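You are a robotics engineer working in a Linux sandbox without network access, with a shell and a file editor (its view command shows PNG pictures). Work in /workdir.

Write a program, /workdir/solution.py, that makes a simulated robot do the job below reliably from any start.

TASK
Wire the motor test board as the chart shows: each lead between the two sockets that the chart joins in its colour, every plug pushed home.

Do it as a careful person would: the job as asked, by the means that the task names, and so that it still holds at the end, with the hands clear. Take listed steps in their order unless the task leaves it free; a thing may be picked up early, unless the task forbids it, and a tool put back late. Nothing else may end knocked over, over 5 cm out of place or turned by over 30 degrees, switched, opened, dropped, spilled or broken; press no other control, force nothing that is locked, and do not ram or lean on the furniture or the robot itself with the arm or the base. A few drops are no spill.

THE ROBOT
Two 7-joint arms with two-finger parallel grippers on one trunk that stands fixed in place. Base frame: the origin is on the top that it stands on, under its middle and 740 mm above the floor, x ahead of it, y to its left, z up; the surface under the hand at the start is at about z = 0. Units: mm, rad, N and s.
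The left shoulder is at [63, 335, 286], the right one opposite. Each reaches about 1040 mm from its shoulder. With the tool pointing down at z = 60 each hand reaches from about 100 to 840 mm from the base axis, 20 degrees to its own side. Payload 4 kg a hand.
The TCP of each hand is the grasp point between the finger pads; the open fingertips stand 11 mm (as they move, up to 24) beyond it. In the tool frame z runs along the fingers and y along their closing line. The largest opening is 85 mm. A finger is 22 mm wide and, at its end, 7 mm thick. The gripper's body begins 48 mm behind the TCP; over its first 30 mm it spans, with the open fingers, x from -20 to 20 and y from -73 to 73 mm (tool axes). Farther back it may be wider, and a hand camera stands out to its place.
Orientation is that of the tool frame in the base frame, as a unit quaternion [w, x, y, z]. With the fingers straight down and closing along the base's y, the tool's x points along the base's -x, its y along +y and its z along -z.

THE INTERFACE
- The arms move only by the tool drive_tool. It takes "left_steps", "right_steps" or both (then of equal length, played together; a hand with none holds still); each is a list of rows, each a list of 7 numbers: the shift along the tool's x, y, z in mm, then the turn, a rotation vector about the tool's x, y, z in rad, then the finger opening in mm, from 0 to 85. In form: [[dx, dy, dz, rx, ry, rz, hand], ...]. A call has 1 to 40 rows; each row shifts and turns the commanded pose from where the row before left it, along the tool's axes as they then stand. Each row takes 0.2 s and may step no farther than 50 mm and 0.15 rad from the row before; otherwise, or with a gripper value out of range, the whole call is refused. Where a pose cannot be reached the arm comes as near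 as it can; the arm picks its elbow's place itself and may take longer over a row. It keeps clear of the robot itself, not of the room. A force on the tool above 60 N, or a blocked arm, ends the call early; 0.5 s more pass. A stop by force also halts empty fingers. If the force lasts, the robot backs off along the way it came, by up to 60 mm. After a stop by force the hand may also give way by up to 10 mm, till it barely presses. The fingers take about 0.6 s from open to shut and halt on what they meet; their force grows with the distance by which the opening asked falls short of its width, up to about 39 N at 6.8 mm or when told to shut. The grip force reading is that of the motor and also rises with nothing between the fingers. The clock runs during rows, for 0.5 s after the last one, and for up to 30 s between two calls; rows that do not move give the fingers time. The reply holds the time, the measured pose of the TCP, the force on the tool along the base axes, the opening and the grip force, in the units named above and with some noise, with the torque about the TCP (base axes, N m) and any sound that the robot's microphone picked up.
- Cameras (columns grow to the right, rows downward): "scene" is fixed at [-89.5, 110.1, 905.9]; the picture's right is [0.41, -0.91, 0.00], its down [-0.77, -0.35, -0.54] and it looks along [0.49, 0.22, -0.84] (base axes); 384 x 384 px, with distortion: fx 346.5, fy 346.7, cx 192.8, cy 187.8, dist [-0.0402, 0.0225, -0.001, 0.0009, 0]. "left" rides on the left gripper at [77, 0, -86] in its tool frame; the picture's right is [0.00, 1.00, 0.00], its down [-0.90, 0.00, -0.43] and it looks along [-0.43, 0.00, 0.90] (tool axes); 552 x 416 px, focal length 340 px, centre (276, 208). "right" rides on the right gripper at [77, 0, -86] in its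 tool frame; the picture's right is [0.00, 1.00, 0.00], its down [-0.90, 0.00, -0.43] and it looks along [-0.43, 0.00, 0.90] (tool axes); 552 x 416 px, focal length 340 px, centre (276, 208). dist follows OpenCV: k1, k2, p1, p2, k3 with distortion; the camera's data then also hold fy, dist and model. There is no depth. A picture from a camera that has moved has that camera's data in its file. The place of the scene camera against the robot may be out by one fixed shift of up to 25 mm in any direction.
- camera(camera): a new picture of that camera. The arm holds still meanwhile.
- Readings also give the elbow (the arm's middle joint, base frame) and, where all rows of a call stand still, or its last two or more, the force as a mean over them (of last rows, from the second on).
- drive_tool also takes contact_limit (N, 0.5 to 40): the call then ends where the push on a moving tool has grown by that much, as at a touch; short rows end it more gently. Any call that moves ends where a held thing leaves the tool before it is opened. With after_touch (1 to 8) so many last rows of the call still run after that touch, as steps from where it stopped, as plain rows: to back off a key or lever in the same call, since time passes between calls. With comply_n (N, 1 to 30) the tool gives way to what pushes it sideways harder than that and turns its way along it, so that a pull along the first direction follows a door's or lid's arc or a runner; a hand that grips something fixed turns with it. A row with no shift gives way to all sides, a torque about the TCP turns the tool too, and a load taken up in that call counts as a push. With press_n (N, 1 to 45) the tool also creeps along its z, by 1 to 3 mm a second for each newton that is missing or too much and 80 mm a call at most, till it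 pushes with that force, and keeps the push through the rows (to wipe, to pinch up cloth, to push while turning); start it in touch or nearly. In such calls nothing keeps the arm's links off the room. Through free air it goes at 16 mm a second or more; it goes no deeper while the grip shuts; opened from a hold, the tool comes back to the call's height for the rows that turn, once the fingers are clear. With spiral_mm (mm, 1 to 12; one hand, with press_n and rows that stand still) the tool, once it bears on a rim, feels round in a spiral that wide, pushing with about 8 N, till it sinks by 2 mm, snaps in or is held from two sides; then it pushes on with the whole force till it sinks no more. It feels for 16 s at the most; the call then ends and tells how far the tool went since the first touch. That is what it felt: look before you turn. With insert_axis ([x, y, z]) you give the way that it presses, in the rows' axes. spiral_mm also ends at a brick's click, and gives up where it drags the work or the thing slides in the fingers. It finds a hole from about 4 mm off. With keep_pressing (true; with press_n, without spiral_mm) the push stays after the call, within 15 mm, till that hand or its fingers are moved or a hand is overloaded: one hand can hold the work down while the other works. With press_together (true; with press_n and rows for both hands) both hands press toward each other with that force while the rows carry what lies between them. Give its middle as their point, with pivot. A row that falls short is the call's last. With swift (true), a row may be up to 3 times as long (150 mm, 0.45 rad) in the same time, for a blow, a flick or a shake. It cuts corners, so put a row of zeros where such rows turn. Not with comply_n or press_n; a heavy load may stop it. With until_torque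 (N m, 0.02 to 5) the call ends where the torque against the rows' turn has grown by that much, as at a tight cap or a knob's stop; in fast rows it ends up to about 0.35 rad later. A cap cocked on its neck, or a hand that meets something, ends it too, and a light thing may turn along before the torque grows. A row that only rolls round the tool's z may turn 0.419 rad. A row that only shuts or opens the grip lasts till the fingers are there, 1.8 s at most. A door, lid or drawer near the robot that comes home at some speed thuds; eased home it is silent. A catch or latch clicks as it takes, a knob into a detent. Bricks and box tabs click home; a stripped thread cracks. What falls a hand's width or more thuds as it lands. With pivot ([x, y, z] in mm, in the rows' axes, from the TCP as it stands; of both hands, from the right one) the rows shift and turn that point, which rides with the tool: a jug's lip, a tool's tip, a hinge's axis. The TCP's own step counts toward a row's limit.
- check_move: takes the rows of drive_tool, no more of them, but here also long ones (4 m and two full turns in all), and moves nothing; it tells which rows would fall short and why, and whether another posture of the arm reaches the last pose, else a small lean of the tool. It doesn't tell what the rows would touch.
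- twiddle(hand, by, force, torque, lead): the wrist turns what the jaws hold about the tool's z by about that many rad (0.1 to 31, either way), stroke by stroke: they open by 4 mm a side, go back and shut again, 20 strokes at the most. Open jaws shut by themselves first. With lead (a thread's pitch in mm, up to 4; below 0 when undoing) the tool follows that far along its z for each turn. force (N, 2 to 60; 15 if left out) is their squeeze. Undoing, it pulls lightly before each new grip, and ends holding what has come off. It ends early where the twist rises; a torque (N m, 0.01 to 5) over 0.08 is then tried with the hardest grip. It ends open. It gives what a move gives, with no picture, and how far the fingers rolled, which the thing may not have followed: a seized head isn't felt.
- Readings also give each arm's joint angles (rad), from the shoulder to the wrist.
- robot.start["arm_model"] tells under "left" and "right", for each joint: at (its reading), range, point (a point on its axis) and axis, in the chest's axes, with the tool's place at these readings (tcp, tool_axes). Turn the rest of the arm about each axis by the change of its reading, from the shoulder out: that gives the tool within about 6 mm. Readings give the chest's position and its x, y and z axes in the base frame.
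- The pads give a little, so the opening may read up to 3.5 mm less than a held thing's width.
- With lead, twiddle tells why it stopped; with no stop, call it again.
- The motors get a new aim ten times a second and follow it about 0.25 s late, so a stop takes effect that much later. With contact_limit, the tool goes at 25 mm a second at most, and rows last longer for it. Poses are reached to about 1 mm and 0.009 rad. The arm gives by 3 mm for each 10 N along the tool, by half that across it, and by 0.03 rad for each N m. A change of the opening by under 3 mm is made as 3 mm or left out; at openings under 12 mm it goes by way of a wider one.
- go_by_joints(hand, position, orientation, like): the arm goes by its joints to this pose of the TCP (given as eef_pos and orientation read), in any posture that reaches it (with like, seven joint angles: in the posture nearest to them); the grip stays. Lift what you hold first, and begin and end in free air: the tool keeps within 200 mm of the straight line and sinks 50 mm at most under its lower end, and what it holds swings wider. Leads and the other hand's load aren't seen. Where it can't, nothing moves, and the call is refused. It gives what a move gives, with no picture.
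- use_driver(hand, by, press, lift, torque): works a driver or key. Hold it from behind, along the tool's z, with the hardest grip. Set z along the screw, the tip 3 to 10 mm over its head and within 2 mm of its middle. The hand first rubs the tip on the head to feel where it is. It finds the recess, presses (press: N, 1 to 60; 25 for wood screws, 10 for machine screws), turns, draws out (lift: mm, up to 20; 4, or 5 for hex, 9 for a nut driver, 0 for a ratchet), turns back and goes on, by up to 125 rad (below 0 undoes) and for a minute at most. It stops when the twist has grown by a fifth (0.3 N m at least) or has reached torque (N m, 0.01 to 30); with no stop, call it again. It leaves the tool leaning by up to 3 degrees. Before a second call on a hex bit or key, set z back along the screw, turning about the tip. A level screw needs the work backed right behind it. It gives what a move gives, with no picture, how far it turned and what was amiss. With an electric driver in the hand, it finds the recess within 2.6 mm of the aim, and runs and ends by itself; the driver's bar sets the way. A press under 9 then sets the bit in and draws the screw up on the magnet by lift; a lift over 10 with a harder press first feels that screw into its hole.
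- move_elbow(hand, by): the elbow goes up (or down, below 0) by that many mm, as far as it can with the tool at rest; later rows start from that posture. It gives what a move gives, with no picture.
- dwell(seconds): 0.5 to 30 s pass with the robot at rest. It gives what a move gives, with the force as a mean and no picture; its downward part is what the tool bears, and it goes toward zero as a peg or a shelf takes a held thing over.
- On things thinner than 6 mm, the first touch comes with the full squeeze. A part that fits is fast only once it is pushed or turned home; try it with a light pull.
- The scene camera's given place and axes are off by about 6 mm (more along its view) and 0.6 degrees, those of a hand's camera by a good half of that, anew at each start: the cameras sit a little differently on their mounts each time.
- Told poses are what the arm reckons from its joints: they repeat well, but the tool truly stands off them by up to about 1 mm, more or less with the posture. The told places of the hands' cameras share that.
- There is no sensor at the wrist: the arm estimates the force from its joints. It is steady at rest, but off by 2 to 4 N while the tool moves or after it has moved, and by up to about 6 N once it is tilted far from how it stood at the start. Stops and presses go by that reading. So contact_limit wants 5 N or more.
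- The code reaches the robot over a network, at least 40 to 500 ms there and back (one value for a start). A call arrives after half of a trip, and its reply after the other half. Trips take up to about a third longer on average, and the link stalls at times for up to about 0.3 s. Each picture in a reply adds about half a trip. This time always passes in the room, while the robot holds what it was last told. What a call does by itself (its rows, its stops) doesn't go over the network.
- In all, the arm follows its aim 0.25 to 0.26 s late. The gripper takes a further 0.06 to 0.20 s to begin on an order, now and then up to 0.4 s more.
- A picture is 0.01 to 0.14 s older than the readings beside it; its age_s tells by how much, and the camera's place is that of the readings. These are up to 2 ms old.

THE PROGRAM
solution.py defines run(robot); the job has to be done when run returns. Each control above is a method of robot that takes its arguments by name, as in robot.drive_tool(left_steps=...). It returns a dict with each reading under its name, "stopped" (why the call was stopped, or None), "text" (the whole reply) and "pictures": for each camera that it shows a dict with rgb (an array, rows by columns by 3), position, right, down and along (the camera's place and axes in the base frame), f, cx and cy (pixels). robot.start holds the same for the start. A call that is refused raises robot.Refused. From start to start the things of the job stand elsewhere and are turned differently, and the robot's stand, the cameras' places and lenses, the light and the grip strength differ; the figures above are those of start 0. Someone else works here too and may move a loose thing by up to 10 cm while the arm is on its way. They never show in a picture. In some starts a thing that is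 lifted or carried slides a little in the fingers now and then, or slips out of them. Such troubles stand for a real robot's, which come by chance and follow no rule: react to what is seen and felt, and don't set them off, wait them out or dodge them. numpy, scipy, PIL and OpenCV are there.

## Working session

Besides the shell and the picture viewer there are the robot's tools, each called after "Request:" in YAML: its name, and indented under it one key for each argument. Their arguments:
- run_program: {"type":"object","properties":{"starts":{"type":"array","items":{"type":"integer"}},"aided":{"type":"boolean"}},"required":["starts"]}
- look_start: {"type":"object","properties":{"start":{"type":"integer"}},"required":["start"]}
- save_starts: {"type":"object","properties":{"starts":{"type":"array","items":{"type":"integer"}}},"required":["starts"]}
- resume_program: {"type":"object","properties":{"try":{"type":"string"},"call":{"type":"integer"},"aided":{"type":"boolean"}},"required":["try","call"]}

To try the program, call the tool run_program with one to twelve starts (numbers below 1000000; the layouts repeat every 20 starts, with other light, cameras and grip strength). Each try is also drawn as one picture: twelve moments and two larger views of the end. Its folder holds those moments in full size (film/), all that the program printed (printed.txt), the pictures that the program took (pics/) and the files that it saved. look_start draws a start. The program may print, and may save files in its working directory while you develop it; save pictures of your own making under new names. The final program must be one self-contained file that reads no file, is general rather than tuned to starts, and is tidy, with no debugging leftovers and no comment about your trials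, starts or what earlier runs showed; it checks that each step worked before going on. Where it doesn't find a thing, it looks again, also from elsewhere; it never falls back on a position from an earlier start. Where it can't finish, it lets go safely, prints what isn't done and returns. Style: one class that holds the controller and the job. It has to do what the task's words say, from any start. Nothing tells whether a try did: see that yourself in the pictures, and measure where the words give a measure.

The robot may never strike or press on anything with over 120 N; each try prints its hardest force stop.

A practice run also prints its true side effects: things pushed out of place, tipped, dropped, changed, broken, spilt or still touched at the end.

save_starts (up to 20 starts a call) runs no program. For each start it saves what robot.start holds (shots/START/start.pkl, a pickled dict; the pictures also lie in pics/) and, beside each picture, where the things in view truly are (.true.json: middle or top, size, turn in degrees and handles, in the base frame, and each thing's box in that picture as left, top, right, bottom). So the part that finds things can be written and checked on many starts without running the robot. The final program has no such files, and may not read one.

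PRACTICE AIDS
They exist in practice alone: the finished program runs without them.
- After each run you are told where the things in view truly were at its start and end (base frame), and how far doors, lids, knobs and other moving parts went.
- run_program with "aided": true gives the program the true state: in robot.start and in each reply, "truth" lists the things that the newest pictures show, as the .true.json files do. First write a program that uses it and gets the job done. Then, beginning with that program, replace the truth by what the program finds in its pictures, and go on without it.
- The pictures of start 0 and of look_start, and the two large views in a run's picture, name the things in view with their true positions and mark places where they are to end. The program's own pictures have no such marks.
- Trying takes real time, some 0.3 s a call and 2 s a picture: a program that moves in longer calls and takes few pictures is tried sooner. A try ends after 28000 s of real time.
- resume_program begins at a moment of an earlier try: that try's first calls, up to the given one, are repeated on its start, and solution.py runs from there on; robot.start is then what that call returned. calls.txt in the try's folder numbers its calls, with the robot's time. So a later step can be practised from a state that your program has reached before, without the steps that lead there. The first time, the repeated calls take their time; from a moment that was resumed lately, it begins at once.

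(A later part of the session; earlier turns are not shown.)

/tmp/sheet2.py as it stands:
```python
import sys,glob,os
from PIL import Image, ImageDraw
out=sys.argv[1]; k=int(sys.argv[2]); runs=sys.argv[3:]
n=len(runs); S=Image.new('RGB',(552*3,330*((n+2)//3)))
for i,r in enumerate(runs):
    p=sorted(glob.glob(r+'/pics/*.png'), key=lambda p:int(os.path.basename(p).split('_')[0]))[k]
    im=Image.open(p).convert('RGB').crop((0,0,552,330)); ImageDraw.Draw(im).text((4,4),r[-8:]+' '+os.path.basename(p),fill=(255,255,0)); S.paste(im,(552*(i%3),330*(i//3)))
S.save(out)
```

View /workdir/view/b.png

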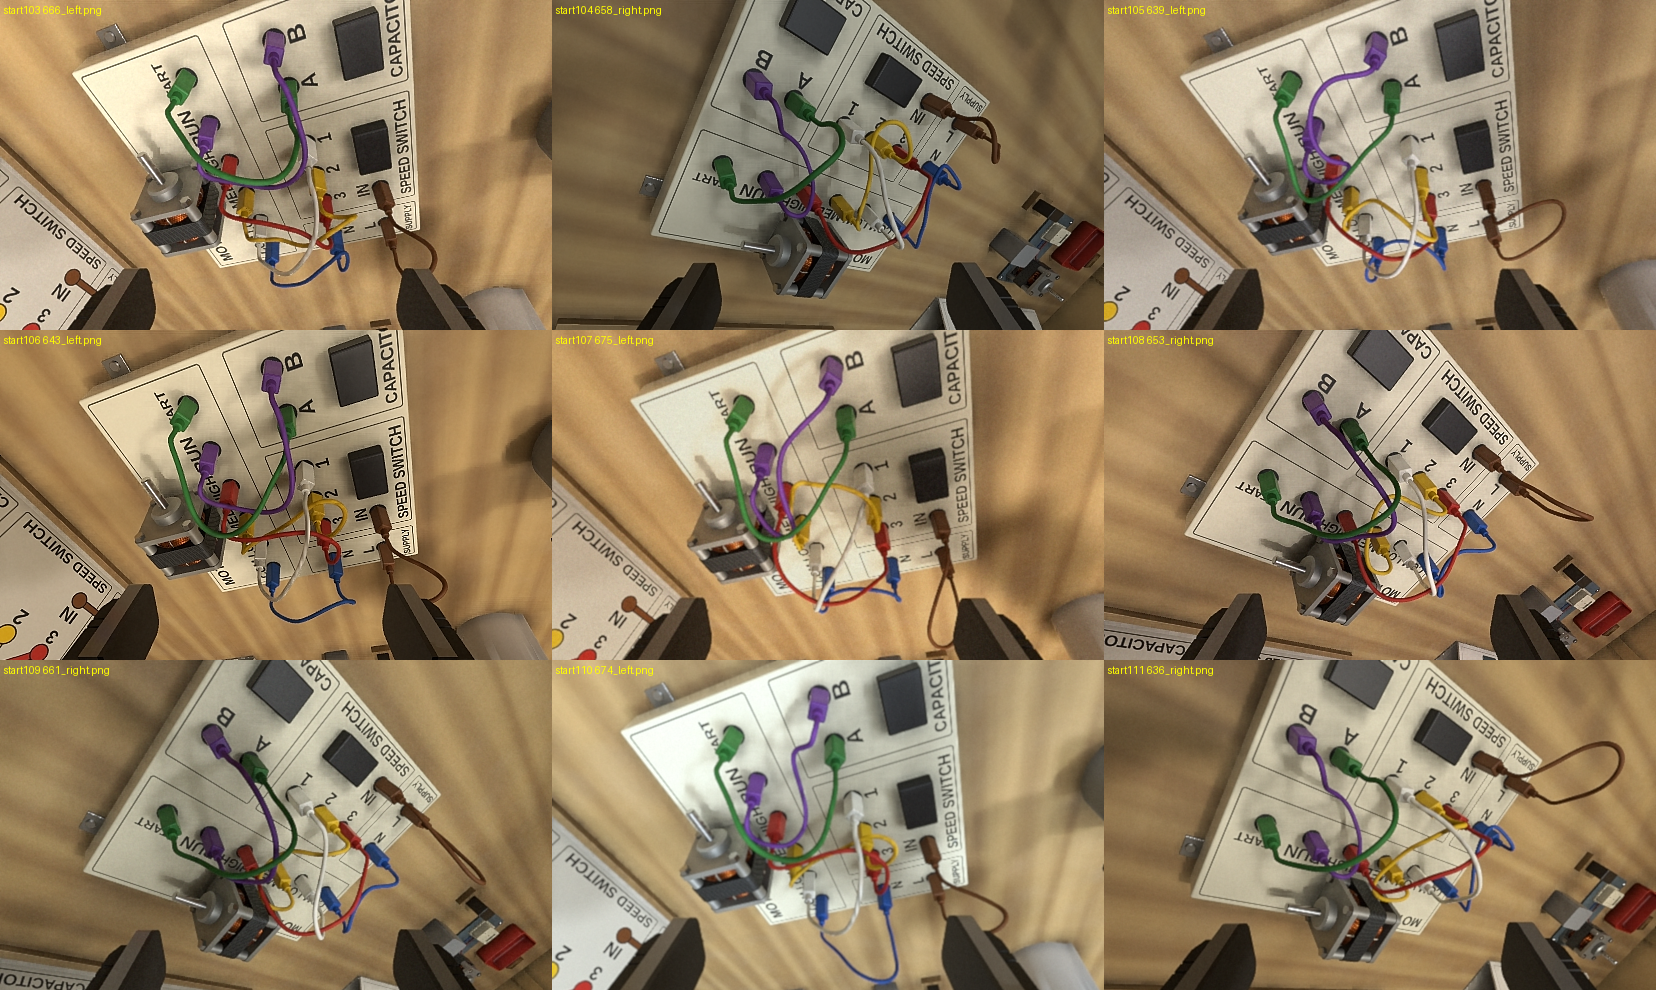

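View /workdir/view/c.png

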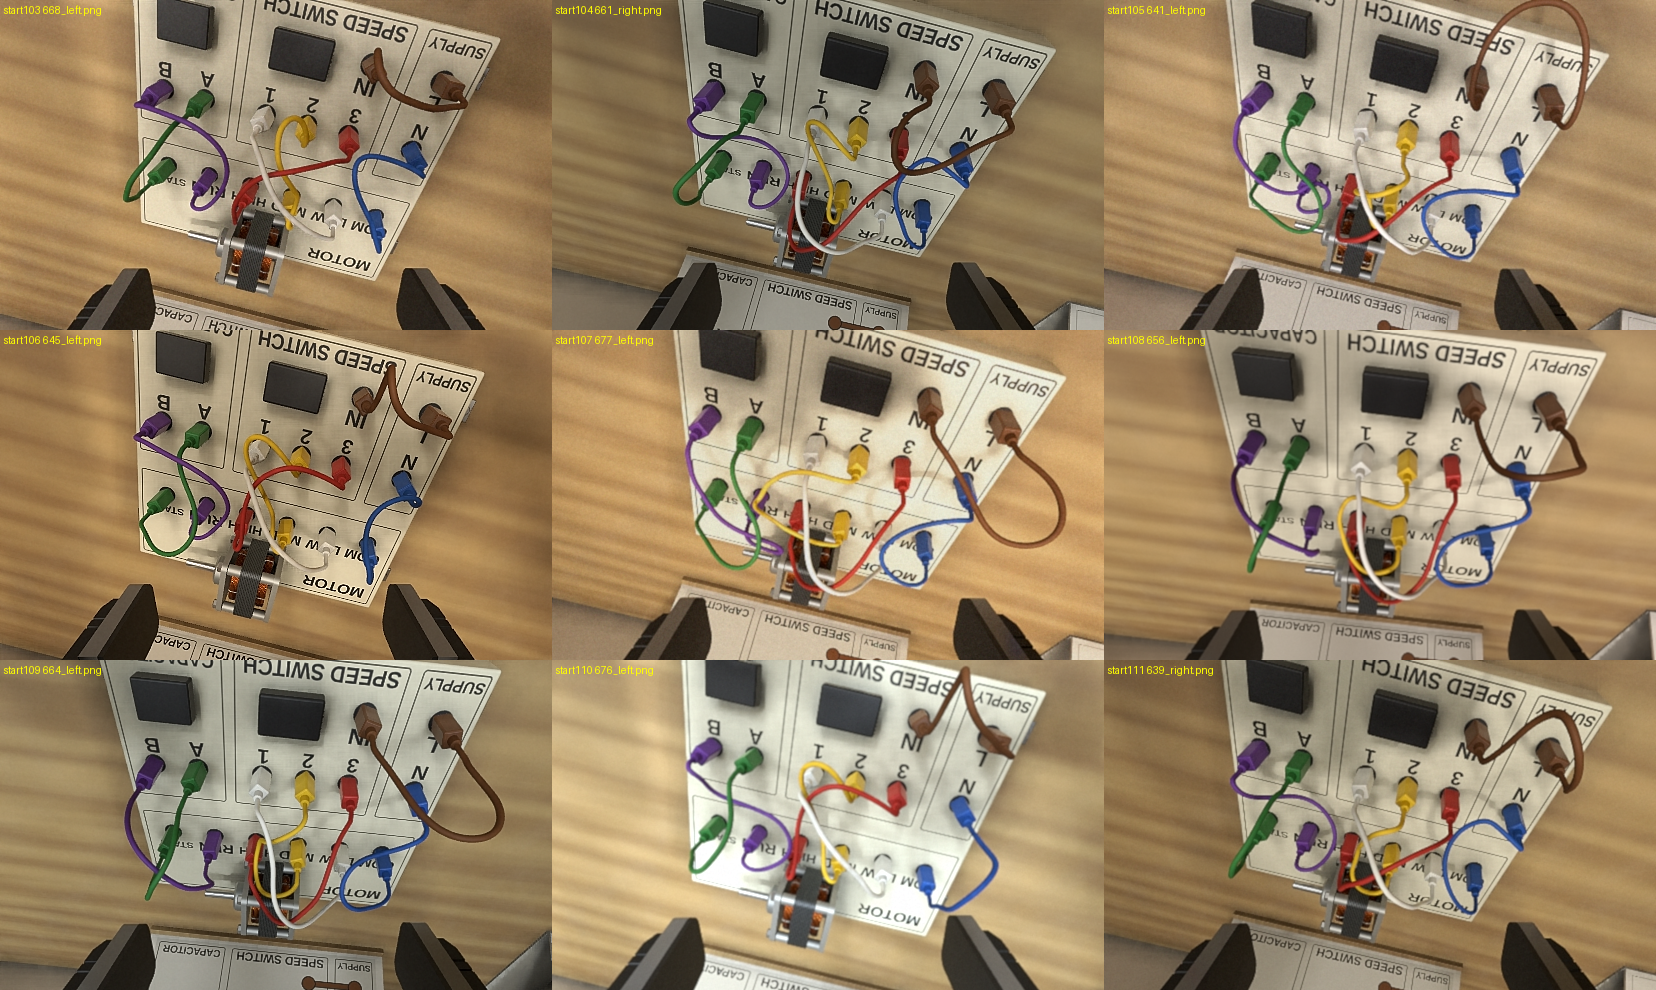

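```bash
cd /workdir; md5sum solution.py
```

```text
9b85067dc3f356340b860f6f12798d90  solution.py
```

Request:
run_program:
  starts: [112,113,114,115,116,117,118,119,120,121,122,123]

```text
start 112: the program ran to its end; ended at 1601 s after 677 calls; force stops 0; side effects: none; picture: runs/039_start112/film.png
truly, at the start (base frame, mm): blue lead middle [566.0, 396.0, 3.0]; blue plug middle [480.0, 478.0, 6.0], turned 47.0 degrees; blue plug middle [653.0, 315.0, 6.0], turned 47.0 degrees; brown lead middle [667.0, 476.0, 5.0]; brown plug middle [557.0, 519.0, 6.0], turned 69.0 degrees; brown plug middle [774.0, 424.0, 6.0], turned 58.0 degrees; white lead middle [301.0, 185.0, 3.0]; white plug middle [225.0, 277.0, 6.0], turned 37.0 degrees; white plug middle [378.0, 95.0, 6.0], turned 37.0 degrees; yellow lead middle [627.0, 308.0, 3.0]; yellow plug middle [529.0, 375.0, 6.0], turned 56.0 degrees; yellow plug middle [726.0, 242.0, 6.0], turned 56.0 degrees; red lead middle [366.0, 102.0, 6.0]; red plug middle [305.0, 205.0, 6.0], turned 29.0 degrees; red plug middle [433.0, 5.0, 6.0], turned 37.0 degrees; green lead middle [673.0, 462.0, 3.0]
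truly, at the end (base frame, mm): blue lead middle [509.0, 308.0, 87.0]; blue plug middle [500.0, 356.0, 41.0], turned 161.0 degrees; blue plug middle [546.0, 303.0, 41.0], turned 150.0 degrees; brown lead middle [449.0, 379.0, 109.0]; brown plug middle [461.0, 395.0, 41.0], turned -30.0 degrees; brown plug middle [424.0, 357.0, 41.0], turned -59.0 degrees; white lead middle [467.0, 262.0, 103.0]; white plug middle [413.0, 269.0, 41.0], turned -177.0 degrees; white plug middle [518.0, 274.0, 41.0], turned 129.0 degrees; yellow lead middle [459.0, 250.0, 82.0]; yellow plug middle [438.0, 293.0, 41.0], turned 180.0 degrees; yellow plug middle [490.0, 246.0, 41.0], turned 160.0 degrees; red lead middle [467.0, 263.0, 102.0]; red plug middle [462.0, 318.0, 41.0], turned -50.0 degrees; red plug middle [461.0, 218.0, 41.0], turned -80.0 degrees; green lead middle [412.0, 200.0, 98.0]
Trouble: a plug has slipped from the fingers
Trouble: a plug has slipped from the fingers

start 113: the program ran to its end; ended at 1245 s after 637 calls; force stops 0; side effects: none; picture: runs/039_start113/film.png
truly, at the start (base frame, mm): blue lead middle [281.0, 54.0, 3.0]; blue plug middle [162.0, 41.0, 6.0], turned 96.0 degrees; blue plug middle [399.0, 68.0, 6.0], turned 96.0 degrees; brown lead middle [476.0, 158.0, 3.0]; brown plug middle [359.0, 139.0, 6.0], turned 99.0 degrees; brown plug middle [593.0, 179.0, 6.0], turned 99.0 degrees; white lead middle [370.0, -273.0, 3.0]; white plug middle [252.0, -265.0, 6.0], turned 86.0 degrees; white plug middle [489.0, -281.0, 6.0], turned 86.0 degrees; yellow lead middle [373.0, 112.0, 3.0]; yellow plug middle [255.0, 126.0, 6.0], turned 83.0 degrees; yellow plug middle [491.0, 99.0, 6.0], turned 83.0 degrees; red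 lead middle [468.0, -331.0, 5.0]; red plug middle [353.0, -302.0, 6.0], turned 82.0 degrees; red plug middle [583.0, -364.0, 6.0], turned 77.0 degrees; green lead middle [409.0, 179.0, 3.0]
truly, at the end (base frame, mm): blue lead middle [330.0, -24.0, 86.0]; blue plug middle [302.0, 5.0, 41.0], turned -39.0 degrees; blue plug middle [372.0, 0.0, 41.0], turned -169.0 degrees; brown lead middle [244.0, -35.0, 105.0]; brown plug middle [247.0, 5.0, 41.0], turned -9.0 degrees; brown plug middle [247.0, -48.0, 41.0], turned 162.0 degrees; white lead middle [339.0, -85.0, 104.0]; white plug middle [302.0, -118.0, 41.0], turned 21.0 degrees; yellow lead middle [338.0, -97.0, 83.0]; yellow plug middle [372.0, -80.0, 41.0], turned 21.0 degrees; yellow plug middle [302.0, -83.0, 41.0], turned 148.0 degrees; red lead middle [325.0, -92.0, 99.0]; red plug middle [302.0, -48.0, 41.0], turned -179.0 degrees; green lead middle [328.0, -185.0, 106.0]; green plug middle [372.0, -200.0, 41.0], turned -149.0 degrees; green plug middle [302.0, -170.0, 41.0], turned 96.0 degrees

start 114: the program ran to its end; ended at 1433 s after 717 calls; force stops 0; side effects: none; picture: runs/039_start114/film.png
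truly, at the start (base frame, mm): blue lead middle [638.0, 395.0, 3.0]; blue plug middle [549.0, 474.0, 6.0], turned 49.0 degrees; blue plug middle [728.0, 316.0, 6.0], turned 49.0 degrees; brown lead middle [686.0, 431.0, 3.0]; brown plug middle [597.0, 510.0, 6.0], turned 49.0 degrees; brown plug middle [775.0, 353.0, 6.0], turned 49.0 degrees; white lead middle [408.0, 126.0, 3.0]; white plug middle [346.0, 227.0, 6.0], turned 32.0 degrees; white plug middle [471.0, 25.0, 6.0], turned 32.0 degrees; yellow lead middle [622.0, 465.0, 3.0]; yellow plug middle [545.0, 555.0, 6.0], turned 36.0 degrees; yellow plug middle [708.0, 383.0, 6.0], turned 45.0 degrees; red lead middle [255.0, 259.0, 3.0]; red plug middle [187.0, 356.0, 6.0], turned 35.0 degrees; red plug middle [324.0, 161.0, 6.0], turned 35.0 degrees; green lead middle [608.0, 628.0, 3.0]
truly, at the end (base frame, mm): blue lead middle [508.0, 380.0, 93.0]; blue plug middle [546.0, 373.0, 41.0], turned -30.0 degrees; blue plug middle [500.0, 426.0, 41.0], turned -22.0 degrees; brown lead middle [456.0, 426.0, 83.0]; brown plug middle [461.0, 465.0, 41.0], turned -128.0 degrees; brown plug middle [424.0, 428.0, 41.0], turned -132.0 degrees; white lead middle [467.0, 335.0, 104.0]; white plug middle [518.0, 345.0, 41.0], turned -42.0 degrees; white plug middle [413.0, 339.0, 41.0], turned 1.0 degrees; yellow lead middle [458.0, 321.0, 82.0]; yellow plug middle [490.0, 317.0, 41.0], turned -11.0 degrees; yellow plug middle [438.0, 364.0, 41.0], turned -10.0 degrees; red lead middle [473.0, 330.0, 101.0]; red plug middle [462.0, 388.0, 41.0], turned -19.0 degrees; red plug middle [461.0, 288.0, 41.0], turned -80.0 degrees; green lead middle [390.0, 272.0, 108.0]
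Trouble: a plug has slipped from the fingers
Trouble: the fingers missed the hanging brown plug
Trouble: the fingers missed the hanging brown plug

start 115: the program ran to its end; ended at 1306 s after 602 calls; force stops 0; side effects: none; picture: runs/039_start115/film.png
truly, at the start (base frame, mm): blue lead middle [434.0, 284.0, 3.0]; blue plug middle [342.0, 359.0, 6.0], turned 51.0 degrees; blue plug middle [527.0, 210.0, 6.0], turned 51.0 degrees; brown lead middle [507.0, 352.0, 3.0]; brown plug middle [424.0, 437.0, 6.0], turned 45.0 degrees; brown plug middle [591.0, 268.0, 6.0], turned 45.0 degrees; white lead middle [230.0, 64.0, 17.0]; white plug middle [148.0, 146.0, 6.0], turned 37.0 degrees; white plug middle [332.0, 9.0, 36.0], turned 69.0 degrees; yellow lead middle [526.0, 268.0, 3.0]; yellow plug middle [434.0, 344.0, 6.0], turned 51.0 degrees; yellow plug middle [618.0, 194.0, 6.0], turned 51.0 degrees; red lead middle [254.0, -28.0, 3.0]; red plug middle [161.0, 47.0, 6.0], turned 51.0 degrees; red plug middle [348.0, -100.0, 6.0], turned 52.0 degrees; green lead middle [583.0, 347.0, 3.0]
truly, at the end (base frame, mm): blue lead middle [427.0, 229.0, 105.0]; blue plug middle [440.0, 196.0, 41.0], turned -158.0 degrees; blue plug middle [394.0, 249.0, 41.0], turned 170.0 degrees; brown lead middle [327.0, 294.0, 74.0]; brown plug middle [355.0, 288.0, 41.0], turned -115.0 degrees; brown plug middle [318.0, 251.0, 41.0], turned 155.0 degrees; white lead middle [358.0, 158.0, 103.0]; white plug middle [412.0, 168.0, 41.0], turned -51.0 degrees; white plug middle [307.0, 163.0, 41.0], turned 9.0 degrees; yellow lead middle [359.0, 143.0, 68.0]; yellow plug middle [332.0, 187.0, 41.0], turned -109.0 degrees; yellow plug middle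 [383.0, 140.0, 41.0], turned 159.0 degrees; red lead middle [339.0, 157.0, 87.0]; red plug middle [355.0, 111.0, 41.0], turned 107.0 degrees; red plug middle [357.0, 212.0, 41.0], turned 132.0 degrees; green lead middle [286.0, 103.0, 104.0]

start 116: the program ran to its end; ended at 1493 s after 639 calls; force stops 0; side effects: none; picture: runs/039_start116/film.png
truly, at the start (base frame, mm): blue lead middle [231.0, 124.0, 3.0]; blue plug middle [112.0, 125.0, 6.0], turned 90.0 degrees; blue plug middle [350.0, 124.0, 6.0], turned 90.0 degrees; brown lead middle [367.0, 199.0, 3.0]; brown plug middle [248.0, 196.0, 6.0], turned 91.0 degrees; brown plug middle [486.0, 202.0, 6.0], turned 91.0 degrees; white lead middle [380.0, -197.0, 3.0]; white plug middle [261.0, -189.0, 6.0], turned 86.0 degrees; white plug middle [499.0, -205.0, 6.0], turned 86.0 degrees; yellow lead middle [253.0, 163.0, 3.0]; yellow plug middle [134.0, 165.0, 6.0], turned 89.0 degrees; yellow plug middle [372.0, 162.0, 6.0], turned 89.0 degrees; red lead middle [421.0, -264.0, 3.0]; red plug middle [303.0, -246.0, 6.0], turned 81.0 degrees; red plug middle [539.0, -282.0, 6.0], turned 81.0 degrees; green lead middle [234.0, 218.0, 3.0]
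truly, at the end (base frame, mm): blue lead middle [274.0, 39.0, 98.0]; blue plug middle [252.0, 55.0, 41.0], turned -39.0 degrees; blue plug middle [322.0, 50.0, 41.0], turned 118.0 degrees; brown lead middle [174.0, 34.0, 82.0]; brown plug middle [197.0, 56.0, 41.0], turned -11.0 degrees; brown plug middle [197.0, 2.0, 41.0], turned 120.0 degrees; white lead middle [282.0, -35.0, 103.0]; white plug middle [252.0, -68.0, 41.0], turned -130.0 degrees; white plug middle [322.0, 10.0, 41.0], turned 160.0 degrees; yellow lead middle [271.0, -43.0, 95.0]; yellow plug middle [252.0, -33.0, 41.0], turned -41.0 degrees; yellow plug middle [322.0, -30.0, 41.0], turned -153.0 degrees; red lead middle [273.0, -39.0, 91.0]; red plug middle [252.0, 2.0, 41.0], turned -40.0 degrees; red plug middle [322.0, -70.0, 41.0], turned -109.0 degrees; green lead middle [280.0, -134.0, 107.0]
Trouble: a plug has slipped from the fingers

start 117: the program ran to its end; ended at 1564 s after 617 calls; force stops 0; side effects: none; picture: runs/039_start117/film.png
truly, at the start (base frame, mm): blue lead middle [247.0, 52.0, 3.0]; blue plug middle [129.0, 34.0, 6.0], turned 99.0 degrees; blue plug middle [364.0, 71.0, 6.0], turned 99.0 degrees; brown lead middle [460.0, 169.0, 3.0]; brown plug middle [341.0, 167.0, 6.0], turned 91.0 degrees; brown plug middle [579.0, 172.0, 6.0], turned 91.0 degrees; white lead middle [406.0, -291.0, 6.0]; white plug middle [297.0, -335.0, 6.0], turned 119.0 degrees; white plug middle [523.0, -270.0, 6.0], turned 95.0 degrees; yellow lead middle [377.0, 106.0, 3.0]; yellow plug middle [259.0, 119.0, 6.0], turned 84.0 degrees; yellow plug middle [496.0, 94.0, 6.0], turned 84.0 degrees; red lead middle [301.0, -285.0, 3.0]; red plug middle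 [185.0, -260.0, 6.0], turned 79.0 degrees; red plug middle [418.0, -310.0, 6.0], turned 79.0 degrees; green lead middle [358.0, 214.0, 3.0]
truly, at the end (base frame, mm): blue lead middle [321.0, -18.0, 89.0]; blue plug middle [372.0, 0.0, 41.0], turned -69.0 degrees; blue plug middle [302.0, 5.0, 41.0], turned 139.0 degrees; brown lead middle [246.0, -34.0, 106.0]; brown plug middle [247.0, 5.0, 41.0], turned -10.0 degrees; brown plug middle [247.0, -48.0, 41.0], turned 160.0 degrees; white lead middle [339.0, -86.0, 103.0]; white plug middle [372.0, -40.0, 41.0], turned -24.0 degrees; white plug middle [302.0, -118.0, 41.0], turned 18.0 degrees; yellow lead middle [325.0, -98.0, 77.0]; yellow plug middle [372.0, -80.0, 41.0], turned 29.0 degrees; yellow plug middle [302.0, -83.0, 41.0], turned 148.0 degrees; red lead middle [324.0, -93.0, 97.0]; red plug middle [372.0, -120.0, 41.0], turned 91.0 degrees; red plug middle [302.0, -48.0, 41.0], turned -179.0 degrees; green lead middle [330.0, -184.0, 106.0]

start 118: the program ran to its end; ended at 1390 s after 615 calls; force stops 0; side effects: none; picture: runs/039_start118/film.png
truly, at the start (base frame, mm): blue lead middle [377.0, 80.0, 3.0]; blue plug middle [258.0, 77.0, 6.0], turned 92.0 degrees; blue plug middle [496.0, 85.0, 6.0], turned 92.0 degrees; brown lead middle [328.0, 213.0, 5.0]; brown plug middle [214.0, 247.0, 6.0], turned 80.0 degrees; brown plug middle [437.0, 166.0, 6.0], turned 64.0 degrees; white lead middle [242.0, -247.0, 3.0]; white plug middle [125.0, -226.0, 6.0], turned 77.0 degrees; white plug middle [360.0, -258.0, 6.0], turned 86.0 degrees; yellow lead middle [299.0, 119.0, 3.0]; yellow plug middle [180.0, 123.0, 6.0], turned 88.0 degrees; yellow plug middle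 [418.0, 116.0, 6.0], turned 88.0 degrees; red lead middle [328.0, -291.0, 3.0]; red plug middle [212.0, -262.0, 6.0], turned 76.0 degrees; red plug middle [443.0, -319.0, 6.0], turned 76.0 degrees; green lead middle [367.0, 205.0, 3.0]
truly, at the end (base frame, mm): blue lead middle [328.0, -21.0, 91.0]; blue plug middle [372.0, 0.0, 41.0], turned 3.0 degrees; blue plug middle [302.0, 5.0, 41.0], turned 140.0 degrees; brown lead middle [230.0, -18.0, 105.0]; brown plug middle [247.0, 5.0, 41.0], turned -30.0 degrees; white lead middle [346.0, -87.0, 103.0]; white plug middle [302.0, -118.0, 41.0], turned 22.0 degrees; yellow lead middle [334.0, -119.0, 76.0]; yellow plug middle [302.0, -83.0, 41.0], turned -29.0 degrees; yellow plug middle [372.0, -80.0, 41.0], turned -152.0 degrees; red lead middle [340.0, -84.0, 105.0]; red plug middle [302.0, -48.0, 41.0], turned -177.0 degrees; green lead middle [328.0, -183.0, 106.0]; green plug middle [372.0, -200.0, 41.0], turned -148.0 degrees; green plug middle [302.0, -170.0, 41.0], turned 90.0 degrees; purple lead middle [344.0, -165.0, 70.0]

start 119: the program ran to its end; ended at 1230 s after 599 calls; force stops 0; side effects: none; picture: runs/039_start119/film.png
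truly, at the start (base frame, mm): blue lead middle [651.0, 354.0, 3.0]; blue plug middle [557.0, 426.0, 6.0], turned 53.0 degrees; blue plug middle [746.0, 283.0, 6.0], turned 53.0 degrees; brown lead middle [742.0, 412.0, 3.0]; brown plug middle [649.0, 487.0, 6.0], turned 52.0 degrees; brown plug middle [835.0, 339.0, 6.0], turned 52.0 degrees; white lead middle [439.0, 84.0, 3.0]; white plug middle [358.0, 171.0, 6.0], turned 43.0 degrees; white plug middle [520.0, -4.0, 6.0], turned 43.0 degrees; yellow lead middle [654.0, 438.0, 3.0]; yellow plug middle [577.0, 528.0, 6.0], turned 41.0 degrees; yellow plug middle [733.0, 349.0, 6.0], turned 41.0 degrees; red lead middle [375.0, 100.0, 3.0]; red plug middle [296.0, 189.0, 6.0], turned 42.0 degrees; red plug middle [454.0, 11.0, 6.0], turned 42.0 degrees; green lead middle [642.0, 545.0, 3.0]
truly, at the end (base frame, mm): blue lead middle [544.0, 344.0, 88.0]; blue plug middle [535.0, 391.0, 41.0], turned 161.0 degrees; blue plug middle [582.0, 338.0, 41.0], turned 150.0 degrees; brown lead middle [481.0, 415.0, 109.0]; brown plug middle [497.0, 430.0, 41.0], turned -40.0 degrees; brown plug middle [459.0, 392.0, 41.0], turned -49.0 degrees; white lead middle [505.0, 289.0, 95.0]; white plug middle [448.0, 304.0, 41.0], turned -179.0 degrees; white plug middle [553.0, 310.0, 41.0], turned 148.0 degrees; yellow lead middle [484.0, 271.0, 68.0]; yellow plug middle [473.0, 329.0, 41.0], turned 170.0 degrees; yellow plug middle [525.0, 281.0, 41.0], turned 169.0 degrees; red lead middle [508.0, 300.0, 100.0]; red plug middle [498.0, 353.0, 42.0], turned -50.0 degrees; red plug middle [496.0, 253.0, 41.0], turned -78.0 degrees; green lead middle [425.0, 237.0, 107.0]

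start 120: the program ran to its end; ended at 1273 s after 605 calls; force stops 0; side effects: none; picture: runs/039_start120/film.png
truly, at the start (base frame, mm): blue lead middle [548.0, 418.0, 3.0]; blue plug middle [474.0, 512.0, 6.0], turned 39.0 degrees; blue plug middle [624.0, 327.0, 6.0], turned 41.0 degrees; brown lead middle [714.0, 374.0, 3.0]; brown plug middle [610.0, 433.0, 6.0], turned 61.0 degrees; brown plug middle [818.0, 316.0, 6.0], turned 61.0 degrees; white lead middle [358.0, 128.0, 3.0]; white plug middle [268.0, 205.0, 6.0], turned 50.0 degrees; white plug middle [449.0, 51.0, 6.0], turned 50.0 degrees; yellow lead middle [618.0, 318.0, 3.0]; yellow plug middle [563.0, 423.0, 6.0], turned 29.0 degrees; yellow plug middle [677.0, 215.0, 6.0], turned 30.0 degrees; red lead middle [369.0, 11.0, 3.0]; red plug middle [301.0, 109.0, 6.0], turned 35.0 degrees; red plug middle [438.0, -86.0, 6.0], turned 35.0 degrees; green lead middle [641.0, 504.0, 3.0]
truly, at the end (base frame, mm): blue lead middle [509.0, 311.0, 95.0]; blue plug middle [546.0, 303.0, 41.0], turned -30.0 degrees; blue plug middle [500.0, 356.0, 41.0], turned -19.0 degrees; brown lead middle [448.0, 379.0, 109.0]; brown plug middle [461.0, 395.0, 41.0], turned -29.0 degrees; brown plug middle [423.0, 357.0, 41.0], turned -58.0 degrees; white lead middle [466.0, 263.0, 103.0]; white plug middle [518.0, 274.0, 41.0], turned -51.0 degrees; white plug middle [413.0, 269.0, 41.0], turned 10.0 degrees; yellow lead middle [457.0, 250.0, 79.0]; yellow plug middle [438.0, 294.0, 41.0], turned 178.0 degrees; yellow plug middle [490.0, 246.0, 41.0], turned 162.0 degrees; red lead middle [467.0, 263.0, 103.0]; red plug middle [462.0, 318.0, 41.0], turned -49.0 degrees; red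 plug middle [461.0, 217.0, 41.0], turned -80.0 degrees; green lead middle [389.0, 202.0, 107.0]

start 121: the program ran to its end; ended at 1270 s after 638 calls; force stops 0; side effects: none; picture: runs/039_start121/film.png
truly, at the start (base frame, mm): blue lead middle [515.0, 276.0, 3.0]; blue plug middle [437.0, 366.0, 6.0], turned 41.0 degrees; blue plug middle [594.0, 186.0, 6.0], turned 41.0 degrees; brown lead middle [512.0, 397.0, 5.0]; brown plug middle [412.0, 461.0, 6.0], turned 55.0 degrees; brown plug middle [611.0, 330.0, 6.0], turned 51.0 degrees; white lead middle [220.0, 85.0, 3.0]; white plug middle [143.0, 175.0, 6.0], turned 41.0 degrees; white plug middle [298.0, -5.0, 6.0], turned 41.0 degrees; yellow lead middle [494.0, 431.0, 3.0]; yellow plug middle [458.0, 545.0, 6.0], turned 23.0 degrees; yellow plug middle [526.0, 317.0, 6.0], turned 18.0 degrees; red lead middle [272.0, 0.0, 3.0]; red plug middle [180.0, 74.0, 6.0], turned 51.0 degrees; red plug middle [365.0, -75.0, 6.0], turned 51.0 degrees; green lead middle [655.0, 365.0, 3.0]
truly, at the end (base frame, mm): blue lead middle [451.0, 266.0, 108.0]; blue plug middle [475.0, 232.0, 41.0], turned -148.0 degrees; blue plug middle [429.0, 285.0, 41.0], turned 172.0 degrees; brown lead middle [365.0, 306.0, 109.0]; brown plug middle [390.0, 324.0, 41.0], turned -7.0 degrees; brown plug middle [353.0, 286.0, 41.0], turned 20.0 degrees; white lead middle [400.0, 184.0, 95.0]; white plug middle [342.0, 198.0, 41.0], turned -171.0 degrees; white plug middle [447.0, 204.0, 41.0], turned 128.0 degrees; yellow lead middle [387.0, 179.0, 77.0]; yellow plug middle [367.0, 223.0, 41.0], turned -171.0 degrees; yellow plug middle [419.0, 175.0, 41.0], turned 161.0 degrees; red lead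 middle [409.0, 191.0, 95.0]; red plug middle [390.0, 147.0, 41.0], turned 92.0 degrees; red plug middle [392.0, 248.0, 41.0], turned 153.0 degrees; green lead middle [323.0, 140.0, 102.0]
Trouble: a plug has slipped from the fingers

start 122: the program ran to its end; ended at 1254 s after 623 calls; force stops 0; side effects: none; picture: runs/039_start122/film.png
truly, at the start (base frame, mm): blue lead middle [450.0, 289.0, 3.0]; blue plug middle [363.0, 371.0, 6.0], turned 47.0 degrees; blue plug middle [537.0, 209.0, 6.0], turned 47.0 degrees; brown lead middle [455.0, 382.0, 3.0]; brown plug middle [351.0, 440.0, 6.0], turned 61.0 degrees; brown plug middle [559.0, 325.0, 6.0], turned 61.0 degrees; white lead middle [175.0, 99.0, 3.0]; white plug middle [129.0, 208.0, 6.0], turned 18.0 degrees; white plug middle [235.0, -3.0, 6.0], turned 32.0 degrees; yellow lead middle [557.0, 240.0, 3.0]; yellow plug middle [464.0, 314.0, 6.0], turned 52.0 degrees; yellow plug middle [651.0, 168.0, 6.0], turned 52.0 degrees; red plug middle [78.0, 125.0, 6.0], turned 41.0 degrees; red plug middle [244.0, -46.0, 6.0], turned 46.0 degrees; green lead middle [577.0, 352.0, 3.0]; green plug middle [489.0, 432.0, 6.0], turned 48.0 degrees
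truly, at the end (base frame, mm): blue lead middle [416.0, 229.0, 108.0]; blue plug middle [440.0, 196.0, 41.0], turned -148.0 degrees; blue plug middle [394.0, 250.0, 41.0], turned 169.0 degrees; brown lead middle [333.0, 258.0, 107.0]; brown plug middle [317.0, 251.0, 41.0], turned 126.0 degrees; brown plug middle [355.0, 289.0, 41.0], turned 132.0 degrees; white lead middle [364.0, 149.0, 94.0]; white plug middle [307.0, 163.0, 41.0], turned -156.0 degrees; white plug middle [412.0, 168.0, 41.0], turned 138.0 degrees; yellow lead middle [359.0, 143.0, 68.0]; yellow plug middle [332.0, 187.0, 41.0], turned -109.0 degrees; yellow plug middle [383.0, 140.0, 41.0], turned 159.0 degrees; red lead middle [345.0, 157.0, 88.0]; red plug middle [356.0, 212.0, 41.0], turned -49.0 degrees; red plug middle [355.0, 112.0, 41.0], turned -79.0 degrees; green lead middle [275.0, 91.0, 107.0]

start 123: the program ran to its end; ended at 1477 s after 606 calls; force stops 0; side effects: none; picture: runs/039_start123/film.png
truly, at the start (base frame, mm): blue lead middle [364.0, 127.0, 3.0]; blue plug middle [245.0, 132.0, 6.0], turned 88.0 degrees; blue plug middle [483.0, 123.0, 6.0], turned 88.0 degrees; brown lead middle [328.0, 202.0, 3.0]; brown plug middle [209.0, 203.0, 6.0], turned 90.0 degrees; brown plug middle [447.0, 203.0, 6.0], turned 90.0 degrees; white lead middle [374.0, -197.0, 3.0]; white plug middle [265.0, -244.0, 6.0], turned 113.0 degrees; white plug middle [482.0, -148.0, 6.0], turned 117.0 degrees; yellow lead middle [400.0, 184.0, 3.0]; yellow plug middle [281.0, 173.0, 6.0], turned 96.0 degrees; yellow plug middle [518.0, 197.0, 6.0], turned 96.0 degrees; red lead middle [250.0, -228.0, 7.0]; green lead middle [406.0, 260.0, 3.0]; green plug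 middle [288.0, 269.0, 6.0], turned 86.0 degrees; green plug middle [525.0, 251.0, 6.0], turned 86.0 degrees
truly, at the end (base frame, mm): blue lead middle [274.0, 31.0, 93.0]; blue plug middle [322.0, 50.0, 41.0], turned -68.0 degrees; blue plug middle [252.0, 55.0, 41.0], turned 140.0 degrees; brown lead middle [179.0, 25.0, 102.0]; brown plug middle [197.0, 55.0, 41.0], turned -1.0 degrees; brown plug middle [197.0, 2.0, 41.0], turned 129.0 degrees; white lead middle [282.0, -27.0, 104.0]; white plug middle [252.0, -68.0, 41.0], turned -159.0 degrees; white plug middle [322.0, 10.0, 41.0], turned 159.0 degrees; yellow lead middle [271.0, -48.0, 71.0]; yellow plug middle [322.0, -30.0, 41.0], turned 29.0 degrees; yellow plug middle [252.0, -33.0, 41.0], turned 140.0 degrees; red lead middle [281.0, -44.0, 92.0]; red plug middle [252.0, 2.0, 41.0], turned -30.0 degrees; red plug middle [322.0, -70.0, 41.0], turned -84.0 degrees; green lead middle [284.0, -159.0, 81.0]
```

```bash
cd /workdir; python3 /tmp/sheet2.py view/b.png -3 runs/039_start1*; python3 /tmp/sheet2.py view/c.png -2 runs/039_start1*; for r in runs/039_start1*; do echo $r; cat $r/printed.txt; done
```

```text
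runs/039_start112
Trouble: a plug has slipped from the fingers
Trouble: a plug has slipped from the fingers
runs/039_start113
runs/039_start114
Trouble: a plug has slipped from the fingers
Trouble: the fingers missed the hanging brown plug
Trouble: the fingers missed the hanging brown plug
runs/039_start115
runs/039_start116
Trouble: a plug has slipped from the fingers
runs/039_start117
runs/039_start118
runs/039_start119
runs/039_start120
runs/039_start121
Trouble: a plug has slipped from the fingers
runs/039_start122
runs/039_start123
```

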